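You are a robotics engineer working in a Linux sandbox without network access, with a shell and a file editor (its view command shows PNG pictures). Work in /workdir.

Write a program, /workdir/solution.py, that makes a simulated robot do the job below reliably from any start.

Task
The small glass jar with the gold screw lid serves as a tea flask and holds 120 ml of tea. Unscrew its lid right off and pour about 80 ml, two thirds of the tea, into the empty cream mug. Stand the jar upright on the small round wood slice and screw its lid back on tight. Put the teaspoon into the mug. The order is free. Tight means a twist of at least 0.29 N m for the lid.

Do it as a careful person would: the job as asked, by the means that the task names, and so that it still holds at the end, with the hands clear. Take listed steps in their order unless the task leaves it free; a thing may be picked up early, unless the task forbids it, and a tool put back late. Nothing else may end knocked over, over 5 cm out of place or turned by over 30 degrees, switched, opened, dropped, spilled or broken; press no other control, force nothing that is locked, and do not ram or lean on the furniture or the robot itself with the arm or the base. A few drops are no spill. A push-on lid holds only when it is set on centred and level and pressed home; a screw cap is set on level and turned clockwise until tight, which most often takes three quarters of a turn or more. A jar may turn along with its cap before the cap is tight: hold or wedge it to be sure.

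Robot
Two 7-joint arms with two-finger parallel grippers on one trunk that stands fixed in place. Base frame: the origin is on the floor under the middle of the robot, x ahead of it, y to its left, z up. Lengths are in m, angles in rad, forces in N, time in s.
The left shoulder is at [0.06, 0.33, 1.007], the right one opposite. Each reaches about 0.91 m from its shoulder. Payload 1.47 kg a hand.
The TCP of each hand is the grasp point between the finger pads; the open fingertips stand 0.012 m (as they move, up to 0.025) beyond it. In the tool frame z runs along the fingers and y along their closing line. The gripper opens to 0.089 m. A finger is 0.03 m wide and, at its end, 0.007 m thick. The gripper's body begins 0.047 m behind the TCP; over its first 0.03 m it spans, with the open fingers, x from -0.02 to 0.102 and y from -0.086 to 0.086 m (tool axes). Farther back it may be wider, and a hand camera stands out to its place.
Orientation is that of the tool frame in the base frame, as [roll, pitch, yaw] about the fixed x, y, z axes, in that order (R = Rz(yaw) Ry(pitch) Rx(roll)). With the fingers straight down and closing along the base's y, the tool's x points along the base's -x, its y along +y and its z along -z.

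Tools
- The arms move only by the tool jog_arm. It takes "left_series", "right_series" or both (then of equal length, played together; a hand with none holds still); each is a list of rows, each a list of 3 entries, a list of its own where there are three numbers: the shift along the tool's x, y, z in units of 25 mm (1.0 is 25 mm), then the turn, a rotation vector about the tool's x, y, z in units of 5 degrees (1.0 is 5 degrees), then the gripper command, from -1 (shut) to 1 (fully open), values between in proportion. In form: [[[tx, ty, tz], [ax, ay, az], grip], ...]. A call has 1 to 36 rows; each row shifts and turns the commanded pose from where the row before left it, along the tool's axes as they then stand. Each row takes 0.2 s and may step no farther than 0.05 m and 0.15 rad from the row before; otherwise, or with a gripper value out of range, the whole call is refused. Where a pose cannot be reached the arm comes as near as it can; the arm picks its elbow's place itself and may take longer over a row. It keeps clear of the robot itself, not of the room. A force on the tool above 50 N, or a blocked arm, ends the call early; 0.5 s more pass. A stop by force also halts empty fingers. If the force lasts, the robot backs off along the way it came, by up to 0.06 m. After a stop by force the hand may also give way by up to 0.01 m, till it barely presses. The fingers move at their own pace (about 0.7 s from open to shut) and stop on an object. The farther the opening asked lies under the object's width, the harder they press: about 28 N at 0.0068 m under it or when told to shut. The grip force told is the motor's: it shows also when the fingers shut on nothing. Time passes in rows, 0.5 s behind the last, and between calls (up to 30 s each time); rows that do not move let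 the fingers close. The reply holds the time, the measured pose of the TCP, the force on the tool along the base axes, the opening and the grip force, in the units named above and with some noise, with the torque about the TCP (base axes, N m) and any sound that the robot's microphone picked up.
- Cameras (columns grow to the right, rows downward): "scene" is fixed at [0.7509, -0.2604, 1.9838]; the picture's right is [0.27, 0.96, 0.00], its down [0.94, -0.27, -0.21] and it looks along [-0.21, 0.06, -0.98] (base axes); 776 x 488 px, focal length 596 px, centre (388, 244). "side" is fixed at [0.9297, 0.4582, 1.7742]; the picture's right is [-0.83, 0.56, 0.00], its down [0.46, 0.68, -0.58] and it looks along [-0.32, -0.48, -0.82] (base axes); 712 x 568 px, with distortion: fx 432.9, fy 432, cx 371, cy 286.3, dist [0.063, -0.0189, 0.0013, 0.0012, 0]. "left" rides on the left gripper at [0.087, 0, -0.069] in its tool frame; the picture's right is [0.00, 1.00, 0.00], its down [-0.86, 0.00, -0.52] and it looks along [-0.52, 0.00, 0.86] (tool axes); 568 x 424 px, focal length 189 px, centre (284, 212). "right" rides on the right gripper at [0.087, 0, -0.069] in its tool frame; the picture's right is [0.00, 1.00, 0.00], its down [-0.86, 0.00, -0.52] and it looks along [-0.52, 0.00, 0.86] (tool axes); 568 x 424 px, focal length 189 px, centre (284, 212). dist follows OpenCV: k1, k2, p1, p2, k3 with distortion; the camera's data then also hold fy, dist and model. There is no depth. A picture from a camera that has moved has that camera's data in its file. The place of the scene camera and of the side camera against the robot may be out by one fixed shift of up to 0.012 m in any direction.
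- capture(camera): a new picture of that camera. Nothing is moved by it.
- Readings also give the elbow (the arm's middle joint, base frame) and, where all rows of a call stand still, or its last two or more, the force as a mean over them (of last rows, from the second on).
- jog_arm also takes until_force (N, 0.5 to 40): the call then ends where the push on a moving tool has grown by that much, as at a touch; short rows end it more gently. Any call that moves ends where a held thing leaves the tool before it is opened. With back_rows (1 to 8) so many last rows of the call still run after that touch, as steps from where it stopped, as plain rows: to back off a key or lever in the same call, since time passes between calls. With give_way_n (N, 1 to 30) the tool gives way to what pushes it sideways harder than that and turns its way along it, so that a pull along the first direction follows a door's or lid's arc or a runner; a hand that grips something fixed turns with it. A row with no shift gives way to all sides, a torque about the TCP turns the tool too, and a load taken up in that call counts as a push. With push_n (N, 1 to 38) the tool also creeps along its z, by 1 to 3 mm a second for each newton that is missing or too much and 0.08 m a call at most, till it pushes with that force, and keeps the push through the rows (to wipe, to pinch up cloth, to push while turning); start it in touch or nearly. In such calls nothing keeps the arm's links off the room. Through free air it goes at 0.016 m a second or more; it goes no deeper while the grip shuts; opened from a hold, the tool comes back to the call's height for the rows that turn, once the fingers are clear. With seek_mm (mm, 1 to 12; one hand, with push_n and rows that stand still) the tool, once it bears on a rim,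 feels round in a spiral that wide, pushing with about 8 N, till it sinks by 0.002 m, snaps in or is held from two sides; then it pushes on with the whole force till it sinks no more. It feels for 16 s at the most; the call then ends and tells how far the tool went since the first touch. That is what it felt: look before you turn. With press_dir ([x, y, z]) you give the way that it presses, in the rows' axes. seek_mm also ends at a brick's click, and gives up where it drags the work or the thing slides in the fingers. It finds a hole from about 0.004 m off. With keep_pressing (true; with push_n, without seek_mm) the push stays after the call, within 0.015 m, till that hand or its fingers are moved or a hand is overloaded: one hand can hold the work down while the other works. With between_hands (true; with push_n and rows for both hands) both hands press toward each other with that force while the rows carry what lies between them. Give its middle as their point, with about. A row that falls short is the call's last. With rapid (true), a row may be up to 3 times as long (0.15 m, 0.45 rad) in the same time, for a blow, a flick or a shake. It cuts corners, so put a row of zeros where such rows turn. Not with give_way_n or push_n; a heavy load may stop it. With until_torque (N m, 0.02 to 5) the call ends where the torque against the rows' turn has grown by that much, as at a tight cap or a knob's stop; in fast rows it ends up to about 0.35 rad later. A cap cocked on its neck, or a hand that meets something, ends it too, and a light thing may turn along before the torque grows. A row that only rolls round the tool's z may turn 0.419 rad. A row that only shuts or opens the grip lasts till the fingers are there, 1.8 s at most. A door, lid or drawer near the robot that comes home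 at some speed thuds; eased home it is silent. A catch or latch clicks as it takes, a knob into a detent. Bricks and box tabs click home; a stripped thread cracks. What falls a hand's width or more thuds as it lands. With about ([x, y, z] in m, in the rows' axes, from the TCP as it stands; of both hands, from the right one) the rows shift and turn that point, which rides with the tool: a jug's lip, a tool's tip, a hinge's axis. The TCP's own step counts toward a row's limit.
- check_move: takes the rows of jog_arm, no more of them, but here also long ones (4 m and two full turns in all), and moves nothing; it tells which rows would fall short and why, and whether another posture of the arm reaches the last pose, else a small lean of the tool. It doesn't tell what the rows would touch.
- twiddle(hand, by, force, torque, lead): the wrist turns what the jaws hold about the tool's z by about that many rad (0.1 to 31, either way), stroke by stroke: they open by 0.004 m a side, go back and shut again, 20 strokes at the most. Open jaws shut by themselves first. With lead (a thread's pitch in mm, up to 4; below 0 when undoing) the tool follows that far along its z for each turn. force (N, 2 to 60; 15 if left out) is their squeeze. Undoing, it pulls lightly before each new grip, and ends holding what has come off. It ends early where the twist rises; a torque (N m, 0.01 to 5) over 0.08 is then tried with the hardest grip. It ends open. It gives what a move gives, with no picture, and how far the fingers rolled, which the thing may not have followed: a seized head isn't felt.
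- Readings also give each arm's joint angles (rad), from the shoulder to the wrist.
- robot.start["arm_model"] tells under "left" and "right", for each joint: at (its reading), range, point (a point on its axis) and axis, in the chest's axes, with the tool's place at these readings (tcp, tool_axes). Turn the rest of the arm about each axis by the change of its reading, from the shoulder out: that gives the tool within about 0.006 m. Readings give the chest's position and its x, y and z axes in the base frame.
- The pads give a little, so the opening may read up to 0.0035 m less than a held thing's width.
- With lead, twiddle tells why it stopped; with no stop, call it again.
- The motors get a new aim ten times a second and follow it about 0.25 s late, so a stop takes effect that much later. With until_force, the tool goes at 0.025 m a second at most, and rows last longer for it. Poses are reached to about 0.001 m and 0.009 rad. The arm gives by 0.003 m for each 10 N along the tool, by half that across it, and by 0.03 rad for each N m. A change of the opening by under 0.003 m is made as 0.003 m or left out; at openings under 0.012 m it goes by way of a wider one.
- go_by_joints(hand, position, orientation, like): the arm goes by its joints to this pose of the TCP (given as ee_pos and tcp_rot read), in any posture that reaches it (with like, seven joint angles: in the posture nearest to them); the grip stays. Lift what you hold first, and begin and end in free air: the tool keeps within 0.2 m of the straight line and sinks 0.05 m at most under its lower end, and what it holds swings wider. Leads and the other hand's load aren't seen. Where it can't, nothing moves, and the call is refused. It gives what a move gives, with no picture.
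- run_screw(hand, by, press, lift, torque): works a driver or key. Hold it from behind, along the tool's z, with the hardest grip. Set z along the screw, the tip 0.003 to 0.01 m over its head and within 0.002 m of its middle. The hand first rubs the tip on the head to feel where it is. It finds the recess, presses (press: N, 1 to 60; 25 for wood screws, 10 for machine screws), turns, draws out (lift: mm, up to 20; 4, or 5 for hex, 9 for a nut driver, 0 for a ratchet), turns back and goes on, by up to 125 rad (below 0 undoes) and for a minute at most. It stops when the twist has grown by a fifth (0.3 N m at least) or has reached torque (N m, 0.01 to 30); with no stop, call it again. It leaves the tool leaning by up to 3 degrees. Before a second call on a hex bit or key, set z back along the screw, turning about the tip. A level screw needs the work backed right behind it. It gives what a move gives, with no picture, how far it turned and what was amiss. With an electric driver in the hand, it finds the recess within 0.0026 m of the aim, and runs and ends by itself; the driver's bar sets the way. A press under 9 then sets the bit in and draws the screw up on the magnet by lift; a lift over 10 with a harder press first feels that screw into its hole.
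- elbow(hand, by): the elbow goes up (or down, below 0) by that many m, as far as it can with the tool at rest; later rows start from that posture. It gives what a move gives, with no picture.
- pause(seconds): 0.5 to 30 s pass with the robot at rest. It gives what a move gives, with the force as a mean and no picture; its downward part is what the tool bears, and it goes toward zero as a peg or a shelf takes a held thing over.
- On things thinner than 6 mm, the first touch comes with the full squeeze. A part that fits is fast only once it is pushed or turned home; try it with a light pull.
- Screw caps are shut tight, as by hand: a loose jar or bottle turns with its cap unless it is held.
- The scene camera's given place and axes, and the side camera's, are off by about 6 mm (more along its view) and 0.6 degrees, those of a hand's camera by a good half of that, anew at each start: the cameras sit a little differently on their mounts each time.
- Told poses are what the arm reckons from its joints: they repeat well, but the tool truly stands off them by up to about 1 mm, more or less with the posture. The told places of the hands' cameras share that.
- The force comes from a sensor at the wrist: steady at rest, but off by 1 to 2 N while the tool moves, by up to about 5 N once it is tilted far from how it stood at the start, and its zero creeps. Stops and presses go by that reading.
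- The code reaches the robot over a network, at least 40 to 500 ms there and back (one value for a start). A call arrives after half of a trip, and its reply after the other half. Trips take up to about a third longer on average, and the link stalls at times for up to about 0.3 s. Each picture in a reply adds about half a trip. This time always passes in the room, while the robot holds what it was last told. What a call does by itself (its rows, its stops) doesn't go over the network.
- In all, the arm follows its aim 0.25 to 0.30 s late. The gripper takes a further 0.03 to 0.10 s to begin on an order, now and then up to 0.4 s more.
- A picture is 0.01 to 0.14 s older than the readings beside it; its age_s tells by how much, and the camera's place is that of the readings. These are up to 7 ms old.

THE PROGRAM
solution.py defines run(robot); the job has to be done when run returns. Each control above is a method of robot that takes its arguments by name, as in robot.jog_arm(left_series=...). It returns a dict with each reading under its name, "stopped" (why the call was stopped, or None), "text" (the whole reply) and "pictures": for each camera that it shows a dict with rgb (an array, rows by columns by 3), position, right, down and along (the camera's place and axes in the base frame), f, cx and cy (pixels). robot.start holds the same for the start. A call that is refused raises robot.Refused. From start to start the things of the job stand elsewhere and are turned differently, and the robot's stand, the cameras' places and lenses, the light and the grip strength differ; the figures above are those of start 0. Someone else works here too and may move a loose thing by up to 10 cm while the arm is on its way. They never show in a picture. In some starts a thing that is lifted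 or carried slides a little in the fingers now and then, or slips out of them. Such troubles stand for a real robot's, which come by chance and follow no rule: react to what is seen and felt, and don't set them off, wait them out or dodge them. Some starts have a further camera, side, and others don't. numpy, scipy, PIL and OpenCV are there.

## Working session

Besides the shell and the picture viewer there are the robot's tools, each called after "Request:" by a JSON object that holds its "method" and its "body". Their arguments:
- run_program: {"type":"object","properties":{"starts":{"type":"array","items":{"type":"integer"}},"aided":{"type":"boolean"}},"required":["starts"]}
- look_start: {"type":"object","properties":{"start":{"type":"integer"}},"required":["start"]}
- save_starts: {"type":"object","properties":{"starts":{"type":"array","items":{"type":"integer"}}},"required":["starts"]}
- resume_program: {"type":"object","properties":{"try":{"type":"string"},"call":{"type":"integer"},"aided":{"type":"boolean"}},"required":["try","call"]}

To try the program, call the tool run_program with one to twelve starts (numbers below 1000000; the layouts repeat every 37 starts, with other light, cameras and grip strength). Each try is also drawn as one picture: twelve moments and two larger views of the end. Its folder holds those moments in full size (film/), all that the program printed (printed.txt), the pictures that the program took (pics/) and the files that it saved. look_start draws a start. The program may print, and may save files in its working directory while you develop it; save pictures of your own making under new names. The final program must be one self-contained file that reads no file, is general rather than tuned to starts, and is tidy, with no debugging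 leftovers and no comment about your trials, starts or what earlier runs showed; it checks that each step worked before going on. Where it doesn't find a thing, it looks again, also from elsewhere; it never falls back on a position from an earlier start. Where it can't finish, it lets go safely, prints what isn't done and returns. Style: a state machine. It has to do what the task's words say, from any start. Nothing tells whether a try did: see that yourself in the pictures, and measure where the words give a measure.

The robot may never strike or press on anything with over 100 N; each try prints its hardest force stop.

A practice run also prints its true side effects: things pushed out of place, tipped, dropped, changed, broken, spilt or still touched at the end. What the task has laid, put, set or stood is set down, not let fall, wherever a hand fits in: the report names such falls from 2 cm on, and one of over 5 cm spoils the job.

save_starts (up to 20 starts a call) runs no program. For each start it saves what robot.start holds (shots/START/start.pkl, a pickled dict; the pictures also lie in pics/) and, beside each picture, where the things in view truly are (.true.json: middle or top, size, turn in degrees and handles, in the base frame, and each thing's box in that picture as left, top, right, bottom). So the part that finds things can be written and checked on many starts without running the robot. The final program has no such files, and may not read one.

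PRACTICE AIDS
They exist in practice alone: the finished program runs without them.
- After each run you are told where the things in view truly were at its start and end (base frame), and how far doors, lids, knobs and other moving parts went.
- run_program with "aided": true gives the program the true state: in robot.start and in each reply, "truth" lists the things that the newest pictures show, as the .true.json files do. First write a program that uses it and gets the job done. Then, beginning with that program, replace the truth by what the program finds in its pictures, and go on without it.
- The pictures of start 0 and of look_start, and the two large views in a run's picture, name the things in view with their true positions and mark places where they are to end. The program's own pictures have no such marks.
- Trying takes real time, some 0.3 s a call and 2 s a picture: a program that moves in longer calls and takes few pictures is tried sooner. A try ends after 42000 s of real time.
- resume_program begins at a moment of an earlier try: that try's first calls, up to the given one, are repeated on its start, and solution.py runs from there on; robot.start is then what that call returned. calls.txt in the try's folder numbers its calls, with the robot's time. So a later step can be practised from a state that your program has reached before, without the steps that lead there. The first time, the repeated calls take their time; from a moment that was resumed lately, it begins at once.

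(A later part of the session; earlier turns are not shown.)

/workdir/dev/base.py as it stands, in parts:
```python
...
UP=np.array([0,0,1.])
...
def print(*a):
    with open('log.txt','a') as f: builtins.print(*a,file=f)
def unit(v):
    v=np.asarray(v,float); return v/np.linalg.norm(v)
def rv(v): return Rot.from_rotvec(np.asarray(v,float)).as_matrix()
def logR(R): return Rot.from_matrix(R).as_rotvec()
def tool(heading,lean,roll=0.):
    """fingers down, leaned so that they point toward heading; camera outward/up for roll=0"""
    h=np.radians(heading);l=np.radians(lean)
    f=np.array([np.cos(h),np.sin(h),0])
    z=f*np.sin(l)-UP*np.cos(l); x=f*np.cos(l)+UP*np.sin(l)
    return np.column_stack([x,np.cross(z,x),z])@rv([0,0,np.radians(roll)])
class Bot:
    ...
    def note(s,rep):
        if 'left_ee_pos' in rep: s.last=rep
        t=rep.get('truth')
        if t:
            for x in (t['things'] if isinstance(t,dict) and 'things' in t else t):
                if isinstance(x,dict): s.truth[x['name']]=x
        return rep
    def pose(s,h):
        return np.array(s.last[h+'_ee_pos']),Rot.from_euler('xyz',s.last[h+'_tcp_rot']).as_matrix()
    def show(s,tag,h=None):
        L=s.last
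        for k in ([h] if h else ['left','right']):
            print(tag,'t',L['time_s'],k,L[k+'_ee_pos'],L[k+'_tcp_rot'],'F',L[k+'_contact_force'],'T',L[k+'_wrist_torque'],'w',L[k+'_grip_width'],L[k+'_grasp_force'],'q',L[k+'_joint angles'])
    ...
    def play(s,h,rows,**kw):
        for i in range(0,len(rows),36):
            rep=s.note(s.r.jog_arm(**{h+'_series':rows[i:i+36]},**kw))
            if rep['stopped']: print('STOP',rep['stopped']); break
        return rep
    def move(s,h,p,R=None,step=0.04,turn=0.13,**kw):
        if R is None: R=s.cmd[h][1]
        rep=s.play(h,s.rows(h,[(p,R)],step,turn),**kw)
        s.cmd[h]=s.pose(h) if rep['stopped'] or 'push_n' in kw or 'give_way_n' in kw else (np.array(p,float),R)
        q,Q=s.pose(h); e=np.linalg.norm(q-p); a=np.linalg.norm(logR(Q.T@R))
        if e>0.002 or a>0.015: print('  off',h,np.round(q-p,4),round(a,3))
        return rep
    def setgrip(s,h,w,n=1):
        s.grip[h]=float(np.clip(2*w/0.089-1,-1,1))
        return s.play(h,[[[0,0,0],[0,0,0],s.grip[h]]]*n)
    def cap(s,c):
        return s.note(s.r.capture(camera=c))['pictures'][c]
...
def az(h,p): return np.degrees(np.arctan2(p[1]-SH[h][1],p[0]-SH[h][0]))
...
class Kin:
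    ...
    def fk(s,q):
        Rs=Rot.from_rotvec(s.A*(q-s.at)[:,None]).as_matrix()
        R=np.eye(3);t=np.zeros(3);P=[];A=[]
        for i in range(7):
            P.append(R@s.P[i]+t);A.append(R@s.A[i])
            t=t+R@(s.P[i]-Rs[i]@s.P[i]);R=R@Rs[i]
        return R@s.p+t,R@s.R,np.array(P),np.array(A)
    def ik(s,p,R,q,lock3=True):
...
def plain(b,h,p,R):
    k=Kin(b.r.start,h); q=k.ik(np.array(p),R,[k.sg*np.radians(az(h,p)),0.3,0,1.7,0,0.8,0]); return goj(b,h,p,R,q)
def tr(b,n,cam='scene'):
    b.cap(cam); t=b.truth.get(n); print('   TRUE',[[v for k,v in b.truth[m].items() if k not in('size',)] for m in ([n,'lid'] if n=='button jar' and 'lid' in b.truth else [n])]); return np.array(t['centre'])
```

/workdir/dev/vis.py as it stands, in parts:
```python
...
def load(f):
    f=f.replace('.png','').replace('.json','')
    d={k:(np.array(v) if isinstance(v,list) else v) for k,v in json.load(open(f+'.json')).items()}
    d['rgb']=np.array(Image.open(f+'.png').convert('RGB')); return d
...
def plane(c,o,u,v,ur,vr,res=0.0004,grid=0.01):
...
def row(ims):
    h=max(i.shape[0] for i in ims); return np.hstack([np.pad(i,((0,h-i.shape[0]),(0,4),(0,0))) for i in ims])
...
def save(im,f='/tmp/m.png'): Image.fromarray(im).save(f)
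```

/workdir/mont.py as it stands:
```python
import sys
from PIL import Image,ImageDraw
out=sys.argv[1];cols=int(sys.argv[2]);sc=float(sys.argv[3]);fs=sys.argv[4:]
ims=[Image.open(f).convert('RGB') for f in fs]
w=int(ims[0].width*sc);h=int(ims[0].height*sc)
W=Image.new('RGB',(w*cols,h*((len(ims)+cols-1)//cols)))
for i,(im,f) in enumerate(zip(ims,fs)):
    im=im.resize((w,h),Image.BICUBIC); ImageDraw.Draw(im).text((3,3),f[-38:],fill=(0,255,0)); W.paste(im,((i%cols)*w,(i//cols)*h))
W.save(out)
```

View /tmp/m.png

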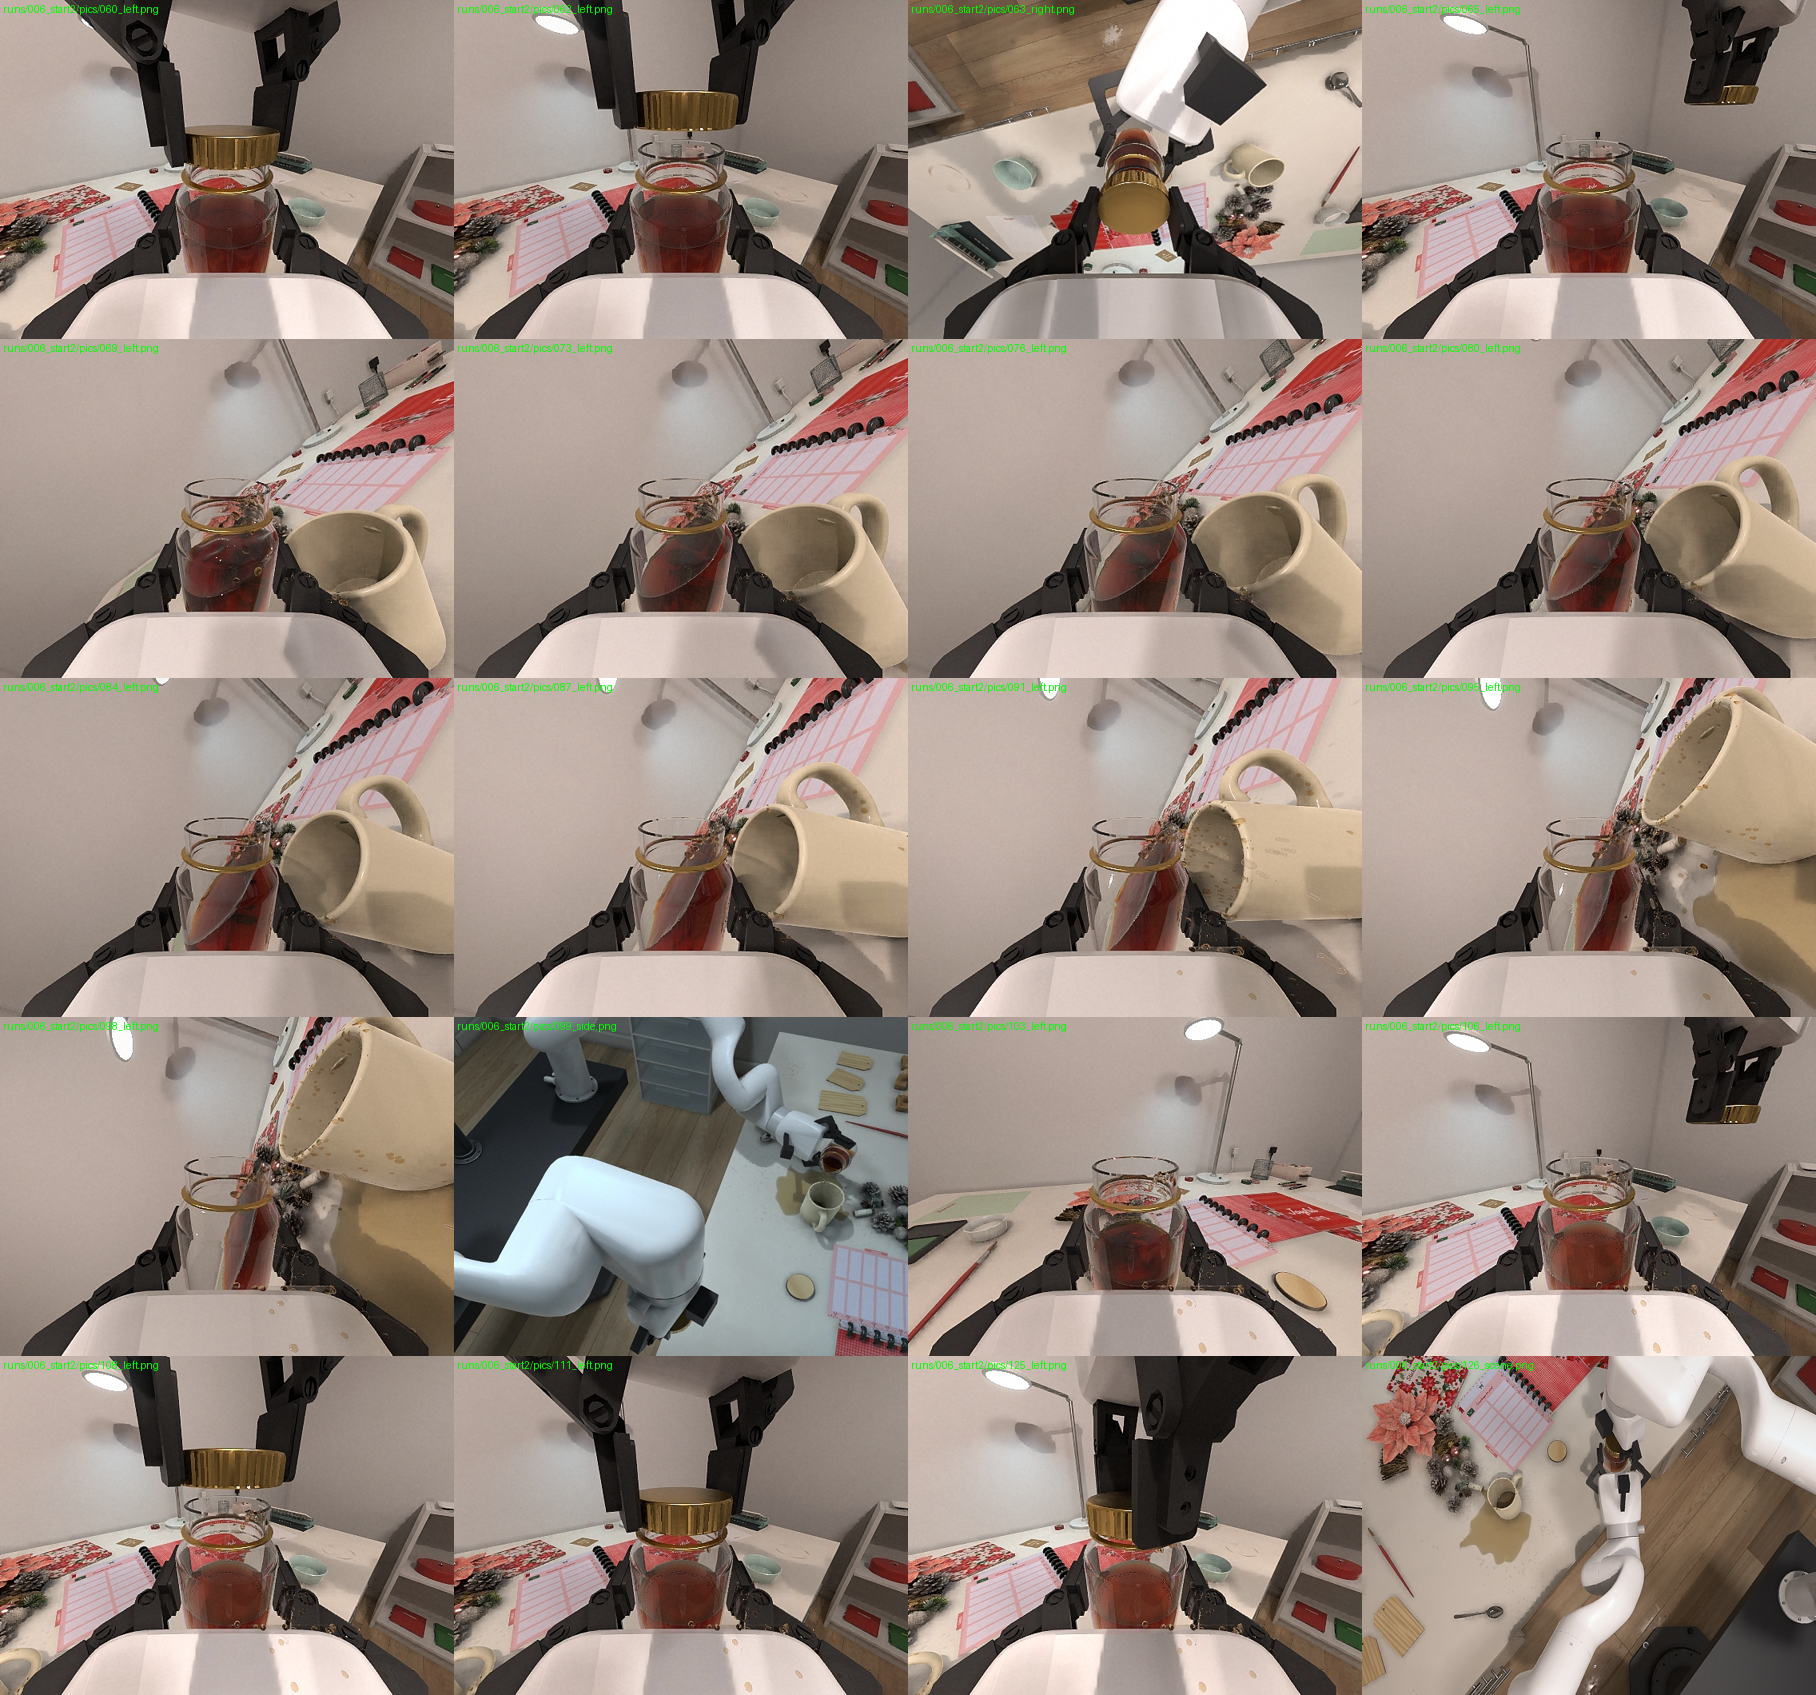

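```bash
cd /workdir; ls -la --time-style=full-iso runs/006_start2 runs/006_start2/pics | awk '{print $7,$9}' | grep -v json | cut -c1-8,19- | tr '\n' ';'; python3 -c "
import sys; sys.path.insert(0,'dev')
from vis import *
from base import *
import builtins
ims=[]
for f in ('005_start2/pics/015_left','005_start2/pics/018_left','006_start2/pics/062_left'):
    c=load('runs/'+f); ims.append(plane(c,[0.64,-0.15,0.939],c['right'],[0,0,1],(-0.055,0.055),(-0.03,0.13),0.0002))
save(row(ims))
st=pickle.load(open('shots/2/start.pkl','rb')); k=Kin(st,'left'); p=np.array([0.5476, -0.0732, 0.9717]); R=tool(az('left',p),100)
builtins.print(k.ik(p,R,[k.sg*np.radians(az('left',p)),0.3,0,1.7,0,0.8,0]))
"
```

```text
 ; ;13:47:20 .;13:24:24 ..;00:00:00 calls.txt;13:47:20 film;00:00:00 film.png;13:46:39 log.txt;13:46:41 pics;13:24:25 printed.txt;13:24:24 solution.py; ; ; ;13:46:41 .;13:47:20 ..;00:00:00 057_left.png;00:00:00 060_left.png;00:00:00 062_left.png;00:00:00 063_right.png;00:00:00 065_left.png;00:00:00 069_left.png;00:00:00 073_left.png;00:00:00 076_left.png;00:00:00 080_left.png;00:00:00 084_left.png;00:00:00 087_left.png;00:00:00 091_left.png;00:00:00 095_left.png;00:00:00 098_left.png;00:00:00 099_side.png;00:00:00 103_left.png;00:00:00 106_left.png;00:00:00 108_left.png;00:00:00 111_left.png;00:00:00 125_left.png;00:00:00 126_scene.png;[ 6.91540748e-01  8.14488503e-01 -2.06044577e-05  2.09653813e+00
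  4.29319938e-04 -1.51485262e+00  1.23150369e-05]
```

View /tmp/m.png

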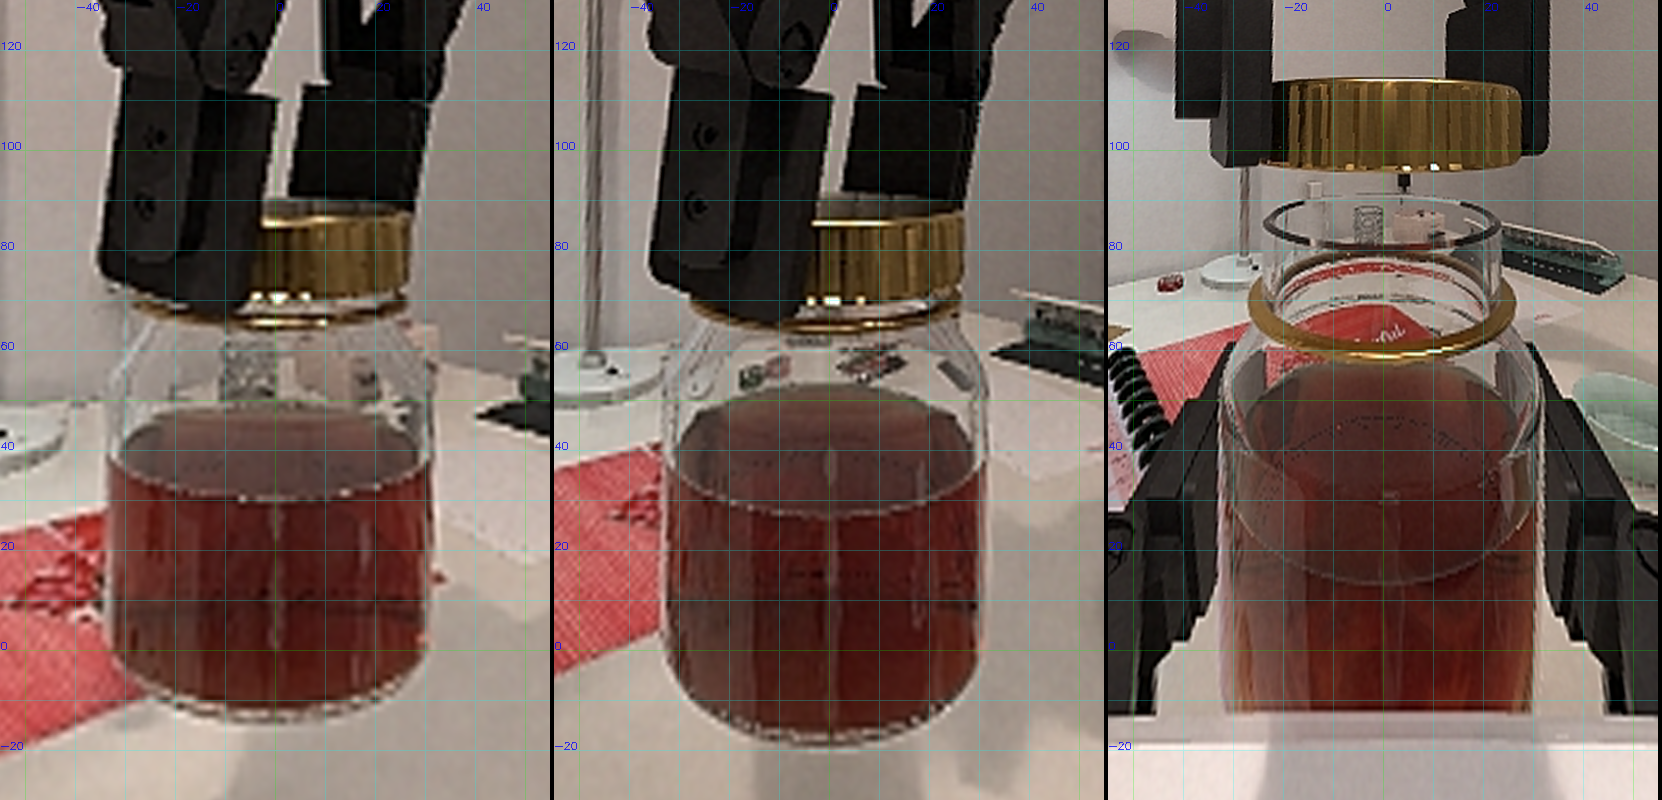

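```bash
cd /workdir; python3 - <<'E'
import numpy as np
z=np.arange(0.0032,0.088,0.0004); x=np.arange(-0.032,0.032,0.0004); X,Z=np.meshgrid(x,z)
r=np.interp(Z,[0.003,0.008,0.058,0.071,0.088],[0.028,0.0315,0.0315,0.0232,0.0232]); w=2*np.sqrt(np.clip(r*r-X*X,0,None))*0.0004**2*1e6
print([(h,round(w[Z<h/1000].sum())) for h in (15,16,17,40,42,44)])
print([(t,round(w[(Z-0.088)*np.cos(np.radians(t))-(X-0.0232)*np.sin(np.radians(t))<0].sum())) for t in range(50,90,2)])
s=open('dev/base.py').read()
s=s.replace("        builtins.print(*a,file=f)","")
s=s.replace("builtins.print(*a,file=f)","builtins.print('[%d]'%(time.time()-T0),*a,file=f)").replace("import builtins\n","import builtins\nT0=time.time()\n")
open('dev/base.py','w').write(s)
E
cat > dev/e5.py <<'E'
def run(robot):
    b=Bot(robot)
    j=np.array(b.truth['button jar']['centre'])
    h,o='right','left'
    for k,y in (('left',0.42),('right',-0.42)): plain(b,k,[0.6,y,1.05],tool(0,25))
    lean=10; R=tool(az(h,j),lean); l=np.radians(lean)
    def grasp(j,R):
        f=unit(R[:,2]*[1,1,0])
        return np.array([j[0],j[1],0.825+0.021*np.cos(l)+0.015*np.sin(l)])-f*0.012*np.sin(l)
    g=grasp(j,R)
    b.move(h,g+UP*0.05,R); j=tr(b,'button jar',h); g=grasp(j,R); b.move(h,g+UP*0.05,R)
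    b.move(h,g,R,step=0.015); b.setgrip(h,0); 
    rel=R.T@(j*[1,1,0]+UP*0.75-g)
    b.move(h,g+UP*0.13,R,step=0.015)
    S=np.array([0.68,-0.18,0.93]); R=tool(az(h,S),lean)
    b.move(h,S-R@rel,R,step=0.02)
    Q=tool(az(o,S),97); f=unit(Q[:,2]*[1,1,0]); H=S+UP*0.03
    b.move(o,H-f*0.08,Q); b.show('pre',o)
    b.move(o,H,Q,step=0.015); b.setgrip(o,0); b.show('held',o)
    b.setgrip(h,0.089)
    T=S+UP*0.099
    b.move(h,T+UP*0.02,tool(az(h,S),0,155),turn=0.14)
    b.move(h,T,step=0.015); b.setgrip(h,0); b.show('lid gripped',h)
    rows=b.rows(h,[(T+UP*0.003*k/10,tool(az(h,S),0,155-31*k)) for k in range(1,11)],turn=0.28); b.play(h,rows); b.cmd[h]=(T+UP*0.003,tool(az(h,S),0,-155)); b.show('undone',h)
    b.move(h,T+UP*0.028,step=0.004,until_force=8); b.show('pull',h)
    if b.last['stopped']: return
    b.move(h,T+[-0.03,-0.19,0.03],step=0.02); b.show('away',h); tr(b,'button jar',o)
    m=b.truth['mug']; u=np.radians(m['yaw']); M=np.array(m['centre'])-0.019*np.array([np.cos(u),np.sin(u),0]); M[2]=0.845
    hd=az(o,M); Q0=tool(hd,97); d=unit(Q0[:,2]*[1,1,0]); ax=np.cross(UP,d)
    def at(th,up,back):
        Rj=rv(ax*np.radians(th)); lip=M+UP*up-d*back
        return lip-Rj@(UP*0.058+d*0.025),Rj@Q0
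    def path(ps,**kw):
        b.play(o,b.rows(o,ps,**kw)); b.cmd[o]=ps[-1]
    b.move(o,H+UP*0.03,tool(az(o,S),72),turn=0.08)
    b.move(o,*at(25,0.14,0.03),step=0.03); b.show('over',o)
    b.move(o,*at(48,0.06,0.012),step=0.015,turn=0.06); b.show('48',o); tr(b,'button jar',o)
    up=lambda th: np.interp(th,[48,60,80],[0.06,0.042,0.027])
    path([at(th,up(th),0.012) for th in np.arange(50,71,2.)]); b.show('70',o); b.cap(o)
    path([at(th,up(th),0.012) for th in np.arange(72,77,2.)]+[at(76,up(76),0.012)]*8); b.show('76',o); tr(b,'button jar',o); print(b.truth['mug'])
    path([at(60,up(60),0.012),at(48,0.06,0.012),at(25,0.14,0.03)],turn=0.08); b.show('back',o); b.cap(o)
    b.move(o,H+UP*0.03,tool(az(o,S),72),step=0.03); b.move(o,H,Q,turn=0.08); b.show('back',o); tr(b,'button jar',o)
    b.move(h,T+UP*0.025,step=0.02); 
    b.move(h,T-UP*0.005,step=0.002,until_force=5); b.show('seated',h)
    rep=b.note(robot.jog_arm(right_series=[[[0,0,0],[0,0,3],-1]]*15,push_n=5,until_torque=0.3)); b.show('screw',h); print(rep['stopped'])
    rep=b.note(robot.jog_arm(right_series=[[[0,0,0],[0,0,0.5],-1]]*34,until_torque=0.55)); b.show('screw',h); print(rep['stopped'])
    b.setgrip(h,0.089); b.cmd[h]=b.pose(h); b.move(h,T+UP*0.02,R); b.move(h,S-R@rel,R); b.setgrip(h,0); b.setgrip(o,0.089); b.move(o,H-f*0.08); tr(b,'button jar',o)
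    b.move(o,H-f*0.12+[0,0.1,0.03],tool(az(o,S),60)); R=tool(hd,35); b.move(o,M+UP*0.07-d*0.07,R); b.cap(o); b.show('end',o); print(b.truth['mug'])
E
cat dev/base.py dev/e5.py > solution.py
```

```text
[(15, 36), (16, 38), (17, 42), (40, 113), (42, 119), (44, 126)]
[(50, 165), (52, 159), (54, 152), (56, 144), (58, 136), (60, 127), (62, 119), (64, 110), (66, 101), (68, 92), (70, 84), (72, 75), (74, 67), (76, 59), (78, 52), (80, 45), (82, 38), (84, 31), (86, 25), (88, 19)]
```

Request:
{"method": "run_program", "body": {"starts": [2], "aided": true}}

```text
start 2: the program ran to its end; ended at 100 s after 47 calls; force stops 0; side effects: button jar tipped; button jar/cap was dropped, not set down; button jar was dropped, not set down; picture: runs/007_start2/film.png
truly, at the start (base frame, m): button jar middle [0.643, -0.218, 0.794], turned 94.0 degrees; mug middle [0.807, 0.108, 0.797], turned -83.0 degrees; birch slice middle [0.823, -0.107, 0.754], turned 139.0 degrees; teaspoon middle [0.686, 0.336, 0.757], turned -131.0 degrees
truly, at the end (base frame, m): button jar middle [0.666, -0.127, 0.784], turned 71.0 degrees; mug middle [0.807, 0.108, 0.797], turned -83.0 degrees; birch slice middle [0.823, -0.107, 0.754], turned 139.0 degrees; teaspoon middle [0.686, 0.336, 0.757], turned -131.0 degrees; lid middle [0.629, -0.113, 0.784], turned 71.0 degrees; birch stick middle [0.926, 0.132, 0.757], turned -152.0 degrees; frosted pine cone middle [0.937, 0.207, 0.765], turned -90.0 degrees; frosted cone pick middle [0.945, 0.162, 0.773], turned -90.0 degrees; birch stick middle [0.963, 0.152, 0.756], turned -152.0 degrees; frosted pine cone middle [0.972, 0.116, 0.77], turned -90.0 degrees; frosted pine cone middle [0.997, 0.203, 0.774],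 turned -90.0 degrees; pine sprig middle [1.011, 0.134, 0.768], turned -89.0 degrees; wool pompom middle [1.014, 0.163, 0.763], turned -90.0 degrees; wool pompom middle [1.012, 0.099, 0.764], turned -89.0 degrees; mini bauble middle [1.043, 0.143, 0.767], turned -102.0 degrees; mini bauble middle [1.04, 0.112, 0.767], turned -102.0 degrees
truly, parts that move: planner back cover turns from 0 (shut) to 190 (open) degrees: 184.8 at the start, 184.8 to 184.8 on the way, 184.8 at the end; planner front cover turns from -2 (shut) to 190 (open) degrees: 184.8 at the start, 184.8 to 184.8 on the way, 184.8 at the end
```

```bash
cd /workdir; d=$(ls -d runs/* | tail -1); echo $d; cut -c1-200 $d/log.txt; python3 mont.py /tmp/m.png 3 1 $(ls $d/pics/*.png | grep -v 000_ | tail -n 8)
```

```text
runs/007_start2
[9]    TRUE [['button jar', [0.643, -0.218, 0.794], 94.0, 0, [0.75, 0.838]], ['lid', [0.643, -0.218, 0.834], 94.0, 0, [0.826, 0.841]]]
[32] pre t 23.5 left [0.6188, -0.1285, 0.9603] [-0.025, -1.447, 2.477] F [0.3, 0.0, 0.2] T [0.01, 0.01, -0.03] w 0.0887 0.0 q [3.058, -1.52, -1.881, 1.796, -0.339, -1.094, -1.148]
[36]   off left [-0.0425  0.036   0.0004] 0.004
[40] held t 27.2 left [0.6366, -0.1432, 0.9603] [-0.028, -1.447, 2.48] F [-0.6, 2.2, 0.0] T [0.05, 0.02, -0.04] w 0.0 22.9 q [3.06, -1.854, -1.543, 1.726, -0.377, -0.937, -1.571]
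[52] lid gripped t 35.6 right [0.6798, -0.1797, 1.0281] [3.142, -0.003, -2.466] F [0.4, -0.1, -0.1] T [0.01, 0.05, 0.01] w 0.0 22.4 q [0.368, 0.653, -0.237, 0.962, 0.141, 1.543, 2.641]
[58] undone t 40.3 right [0.6798, -0.1792, 1.0307] [-3.14, 0.0, 2.951] F [0.3, -0.1, -0.4] T [0.0, 0.03, -0.01] w 0.0 22.9 q [-0.087, 0.714, 0.634, 0.942, -0.4, 1.588, -2.539]
[61]   off right [ 0.0001  0.0001 -0.0021] 0.004
[61] pull t 42.4 right [0.6801, -0.1799, 1.0549] [-3.14, 0.0, 2.946] F [-0.2, -0.2, -0.1] T [0.02, -0.03, 0.0] w 0.0 22.2 q [-0.037, 0.749, 0.618, 0.799, -0.41, 1.686, -2.552]
[64] away t 45.0 right [0.6504, -0.3687, 1.0576] [-3.14, 0.0, 2.948] F [0.1, 0.3, 0.1] T [-0.03, 0.01, 0.0] w 0.0 22.6 q [-0.489, 0.487, 0.623, 1.213, -0.278, 1.525, -2.859]
[65]    TRUE [['button jar', [0.666, -0.127, 0.784], 71.0, 90, [0.746, 0.822]], ['lid', [0.629, -0.113, 0.784], 71.0, 90, [0.752, 0.816]]]
[67]   off left [-0.043   0.0373 -0.0095] 0.15
[71]   off left [-0.0352  0.0314 -0.0351] 0.148
[71] over t 50.1 left [0.695, 0.1786, 0.9079] [2.829, -1.384, 0.03] F [0.1, 0.0, -0.1] T [-0.01, -0.04, -0.01] w 0.0 23.1 q [2.363, -1.674, -1.658, 2.161, 0.058, -1.107, -1.587]
[74]   off left [-0.028   0.0254 -0.033 ] 0.149
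[74] 48 t 52.3 left [0.7074, 0.1712, 0.8518] [3.037, -0.99, -0.185] F [0.5, 0.2, -0.2] T [-0.03, 0.01, -0.04] w 0.0 22.3 q [2.494, -1.447, -1.66, 1.932, 0.696, -0.997, -1.749]
[75]    TRUE [['button jar', [0.666, -0.127, 0.784], 71.0, 90, [0.746, 0.822]], ['lid', [0.629, -0.113, 0.784], 71.0, 90, [0.752, 0.816]]]
[79] 70 t 55.4 left [0.7045, 0.1716, 0.8492] [3.067, -0.607, -0.229] F [0.3, 0.0, 0.2] T [0.0, 0.03, -0.02] w 0.0 22.9 q [2.724, -1.312, -1.658, 1.4, 1.452, -1.042, -2.316]
[83] 76 t 58.5 left [0.705, 0.1726, 0.8514] [3.072, -0.503, -0.243] F [0.1, 0.1, 0.2] T [-0.01, 0.02, -0.02] w 0.0 22.9 q [2.843, -1.339, -1.646, 1.136, 1.58, -1.147, -2.524]
[84]    TRUE [['button jar', [0.666, -0.127, 0.784], 71.0, 90, [0.746, 0.822]], ['lid', [0.629, -0.113, 0.784], 71.0, 90, [0.752, 0.816]]]
[84] {'name': 'mug', 'centre': [0.807, 0.108, 0.797], 'size': [0.116, 0.078, 0.095], 'yaw': -83.0, 'tilt': 0, 'foot_top_z': [0.75, 0.845], 'handles': [[0.813, 0.055, 0.805]]}
[88] back t 61.9 left [0.6957, 0.1788, 0.909] [2.819, -1.382, 0.044] F [0.5, 0.2, 0.1] T [-0.02, -0.05, -0.07] w 0.0 22.8 q [2.374, -1.599, -1.705, 2.159, 0.054, -1.105, -1.492]
[92]   off left [-0.0422  0.0372 -0.0103] 0.148
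[95]   off left [-0.0391  0.0376 -0.0006] 0.011
[95] back t 66.8 left [0.6409, -0.1424, 0.9594] [-0.006, -1.441, 2.452] F [0.3, 0.1, 0.3] T [0.01, 0.01, -0.04] w 0.0 22.0 q [3.056, -1.84, -1.564, 1.71, -0.393, -0.923, -1.529]
[96]    TRUE [['button jar', [0.666, -0.127, 0.784], 71.0, 90, [0.746, 0.822]], ['lid', [0.629, -0.113, 0.784], 71.0, 90, [0.752, 0.816]]]
[104] seated t 73.4 right [0.68, -0.1794, 1.0225] [-3.14, 0.0, 2.946] F [-0.1, 0.0, 0.0] T [0.0, -0.03, 0.01] w 0.0 23.1 q [-0.087, 0.702, 0.611, 0.981, -0.38, 1.557, -2.538]
[110] screw t 77.1 right [0.6799, -0.1797, 0.9851] [3.14, 0.0, -0.986] F [-0.2, 0.1, 0.0] T [-0.01, -0.02, 0.0] w 0.0 22.7 q [0.264, 0.614, -0.04, 1.136, 0.021, 1.395, 1.213]
[110] None
[119] screw t 84.5 right [0.6799, -0.1792, 0.9845] [3.138, 0.002, -2.468] F [0.0, 0.0, 0.1] T [0.02, 0.0, -0.01] w 0.0 23.1 q [0.414, 0.625, -0.281, 1.14, 0.169, 1.398, 2.621]
[119] None
[128]   off right [-0.0006  0.0009 -0.0018] 0.006
[133]   off left [-0.0387  0.0378 -0.0014] 0.01
[134]    TRUE [['button jar', [0.666, -0.127, 0.784], 71.0, 90, [0.746, 0.822]], ['lid', [0.629, -0.113, 0.784], 71.0, 90, [0.752, 0.816]]]
[136]   off left [-0.0392  0.0375 -0.0021] 0.013
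[138]   off left [-0.039   0.0362 -0.0026] 0.011
[139] end t 100.0 left [0.6982, 0.1815, 0.9124] [3.133, -0.618, -0.267] F [0.0, 0.1, 0.2] T [-0.01, 0.0, -0.01] w 0.0887 0.2 q [2.726, -1.147, -1.691, 1.374, 1.6, -1.065, -2.372]
[139] {'name': 'mug', 'centre': [0.807, 0.108, 0.797], 'size': [0.116, 0.078, 0.095], 'yaw': -83.0, 'tilt': 0, 'foot_top_z': [0.75, 0.845], 'handles': [[0.813, 0.055, 0.805]]}
```

View /tmp/m.png

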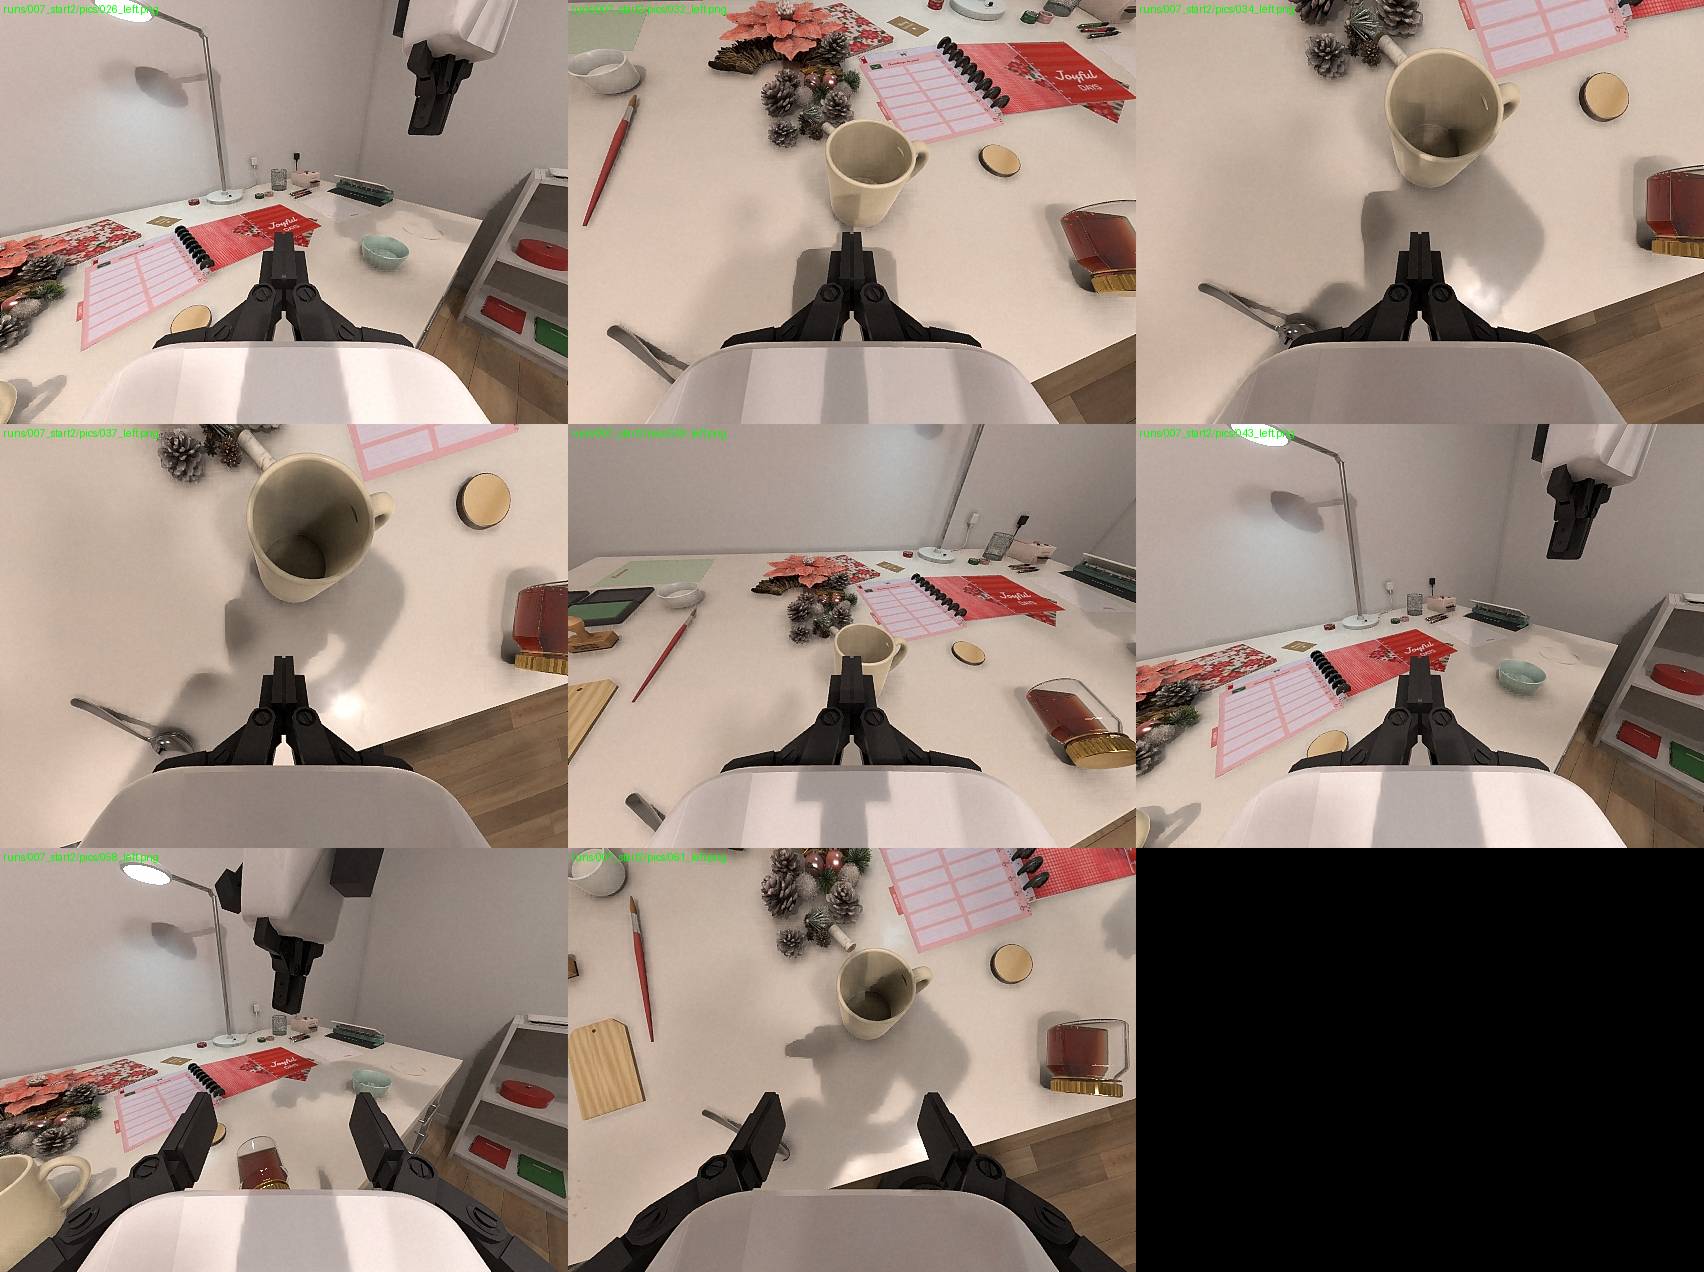

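```bash
cd /workdir; cat > /tmp/t.py <<'E'
import sys; sys.path.insert(0,'dev')
from base import *
from builtins import print
np.set_printoptions(precision=3,suppress=True,linewidth=150)
st=pickle.load(open('shots/2/start.pkl','rb'))
def follow(k,q,p1,R1,W=np.ones(7),n=40):
    q=np.array(q,float); p,R,_,_=k.fk(q); a=logR(R.T@R1)
    for t in np.linspace(0,1,n)[1:]:
        pt=p+(np.array(p1)-p)*t; Rt=R@rv(a*t)
        for i in range(20):
            c,C,P,A=k.fk(q); e=np.r_[pt-c,0.3*logR(Rt@C.T)]
            if np.linalg.norm(e)<1e-4: break
            J=np.vstack([np.cross(A,c-P).T,0.3*A.T])*W
            q=np.clip(q+W*(J.T@np.linalg.solve(J@J.T+1e-4*np.eye(6),e)),*k.rng.T)
    return q
L=Kin(st,'left');Rr=Kin(st,'right')
p=np.array([0.6,0.42,1.05]); q=L.ik(p,tool(0,25),[L.sg*np.radians(az('left',p)),0.3,0,1.7,0,0.8,0]); print('start',q)
S=np.array([0.68,-0.18,0.93])
print(follow(L,q,[0.6188,-0.1285,0.9603],tool(az('left',S),97)),'obs [3.058, -1.52, -1.881, 1.796, -0.339, -1.094, -1.148]')
S=np.array([0.64,-0.15,0.94])
print(follow(Rr,[0.504,0.496,-0.304,1.19,0.147,1.473,2.536],[0.64,-0.15,1.04],tool(az('right',S),0,-150)),'obs [-0.017, 0.518, 0.478, 1.185, -0.23, 1.487, -2.496]')
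E=lambda a:Rot.from_euler('xyz',a).as_matrix()
print(follow(L,[-0.183,1.047,1.063,1.777,2.859,0.93,2.468],[0.816,0.172,0.9203],E([0.012,-1.4,2.868])),'obs [-0.559, 1.122, 0.935, 1.649, 2.733, 0.918, 2.599]')
print(follow(L,[-0.559,1.122,0.935,1.649,2.733,0.918,2.599],[0.8251,0.2015,0.8742],E([-1.522,-0.258,-2.017])),'obs [-0.332, 0.965, 0.522, 1.56, 2.545, 0.833, 1.815]')
print(follow(L,[2.494,-1.447,-1.66,1.932,0.696,-0.997,-1.749],[0.705,0.1726,0.8514],E([3.072,-0.503,-0.243])),'obs [2.843, -1.339, -1.646, 1.136, 1.58, -1.147, -2.524]')
# plain posture at the station, then a forward pour and back
S=np.array([0.68,-0.18,0.96]); Q=tool(az('left',S),97); q0=L.ik(S,Q,[L.sg*np.radians(az('left',S)),0.9,0,1.7,0,-0.8,0]); print('station',q0)
for M in ([0.807,0.108],[0.58,0.16],[0.82,0.39],[0.8,-0.05],[0.65,-0.05]):
    M=np.r_[M,0.845]; hd=az('left',M); Q0=tool(hd,97); d=unit(Q0[:,2]*[1,1,0]); ax=np.cross(UP,d)
    def at(th,up,back):
        Rj=rv(ax*np.radians(th)); lip=M+UP*up-d*back
        return lip-Rj@(UP*0.058+d*0.025),Rj@Q0
    q=q0; print(M)
    for i,P in enumerate([(S+UP*0.03,tool(az('left',S),72)),at(25,.14,.03),at(48,.06,.012),at(82,.027,.012),at(48,.06,.012),at(25,.14,.03),(S+UP*0.03,tool(az('left',S),72)),(S,Q)]):
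        q=follow(L,q,*P)
        if i in(1,3,7): print('  ',q)
E
python3 /tmp/t.py
```

```text
start [-0.189 -0.077  0.001  2.044  0.117  0.749 -0.257]
[ 0.79   0.551 -0.112  1.937  3.054  1.035 -3.054] obs [3.058, -1.52, -1.881, 1.796, -0.339, -1.094, -1.148]
[ 0.965  1.21  -1.898  1.09   1.377  2.015  3.054] obs [-0.017, 0.518, 0.478, 1.185, -0.23, 1.487, -2.496]
[-0.533  1.089  0.896  1.653  2.75   0.933  2.634] obs [-0.559, 1.122, 0.935, 1.649, 2.733, 0.918, 2.599]
[-0.333  0.967  0.524  1.56   2.545  0.832  1.812] obs [-0.332, 0.965, 0.522, 1.56, 2.545, 0.833, 1.815]
[ 2.842 -1.339 -1.645  1.137  1.58  -1.147 -2.523] obs [2.843, -1.339, -1.646, 1.136, 1.58, -1.147, -2.524]
station [ 0.689  1.176  0.     1.282  0.    -1.009 -0.   ]
[0.807 0.108 0.845]
   [ 0.378  0.631 -0.118  2.025 -0.039 -0.769  0.092]
   [ 0.22   0.704  0.098  1.348 -0.085  0.831  0.046]
   [ 0.692  1.176 -0.007  1.282  0.002 -1.009  0.005]
[0.58  0.16  0.845]
   [ 0.513  0.207 -0.205  2.869 -0.018 -1.187  0.046]
   [ 0.118 -0.03   0.198  2.407  0.011  0.502 -0.008]
   [ 0.681  1.176  0.015  1.282 -0.004 -1.009 -0.011]
[0.82  0.39  0.845]
   [ 0.125  0.607 -0.263  2.094 -0.081 -0.807  0.194]
   [-0.244  0.648  0.218  1.454 -0.182  0.795  0.103]
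   [ 0.699  1.176 -0.019  1.282  0.006 -1.009  0.014]
[ 0.8   -0.05   0.845]
   [ 0.506  0.752 -0.047  1.787 -0.021 -0.654  0.046]
   [ 0.456  0.968  0.038  0.889 -0.037  1.023  0.015]
   [ 0.69   1.176 -0.002  1.282  0.001 -1.009  0.001]
[ 0.65  -0.05   0.845]
   [ 0.61   0.47  -0.044  2.333 -0.009 -0.918  0.024]
   [ 0.539  0.434  0.038  1.779 -0.026  0.667  0.017]
   [ 0.691  1.176 -0.004  1.282  0.001 -1.009  0.003]
```

```bash
cd /workdir; python3 - <<'E'
s=open('dev/e5.py').read()
s=s.replace("    b.move(o,H-f*0.08,Q); b.show('pre',o)\n","    plain(b,o,H-f*0.10,tool(az(o,S),60)); b.show('pre0',o); b.move(o,H-f*0.08,Q); b.show('pre',o)\n")
s=s.replace("b.show('held',o)\n","b.show('held',o)\n    assert b.last['left_grip_width']>0.06 and abs(b.last['left_joint angles'][4])<0.6\n")
s=s.replace("[0.6,y,1.05]","[0.68,y,1.0]")
open('dev/e5.py','w').write(s)
E
cat dev/base.py dev/e5.py > solution.py
```

```text
(no output)
```

Request:
{"method": "run_program", "body": {"starts": [2], "aided": true}}

```text
start 2: the program ran to its end; ended at 98 s after 48 calls; force stops 0; side effects: button jar/cap is still touched; picture: runs/008_start2/film.png
truly, at the start (base frame, m): button jar middle [0.643, -0.218, 0.794], turned 94.0 degrees; mug middle [0.807, 0.108, 0.797], turned -83.0 degrees; birch slice middle [0.823, -0.107, 0.754], turned 139.0 degrees; teaspoon middle [0.686, 0.336, 0.757], turned -131.0 degrees
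truly, at the end (base frame, m): button jar middle [0.68, -0.18, 0.97], turned 95.0 degrees; mug middle [0.807, 0.108, 0.797], turned -83.0 degrees; birch slice middle [0.823, -0.107, 0.754], turned 139.0 degrees; teaspoon middle [0.686, 0.336, 0.757], turned -131.0 degrees; lid middle [0.68, -0.18, 1.01], turned 134.0 degrees; birch stick middle [0.926, 0.132, 0.757], turned -152.0 degrees; frosted cone pick middle [0.945, 0.162, 0.773], turned -90.0 degrees; frosted pine cone middle [0.937, 0.207, 0.765], turned -90.0 degrees; birch stick middle [0.963, 0.152, 0.756], turned -152.0 degrees; frosted pine cone middle [0.972, 0.116, 0.77], turned -90.0 degrees; frosted pine cone middle [0.997, 0.203, 0.774], turned -90.0 degrees; pine sprig middle [1.011, 0.134, 0.768], turned -89.0 degrees; wool pompom middle [1.014, 0.163, 0.763], turned -90.0 degrees; wool pompom middle [1.012, 0.099, 0.764], turned -89.0 degrees; mini bauble middle [1.04, 0.112, 0.767], turned -102.0 degrees; mini bauble middle [1.043, 0.143, 0.767], turned -102.0 degrees
truly, parts that move: top left pedestal drawer slides from 0 (shut) to 393 (open) mm: 0 at the start, 0 to 0 on the way, 0 at the end; planner back cover turns from 0 (shut) to 190 (open) degrees: 184.8 at the start, 184.8 to 184.8 on the way, 184.8 at the end; planner front cover turns from -2 (shut) to 190 (open) degrees: 184.8 at the start, 184.8 to 184.8 on the way, 184.8 at the end
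```

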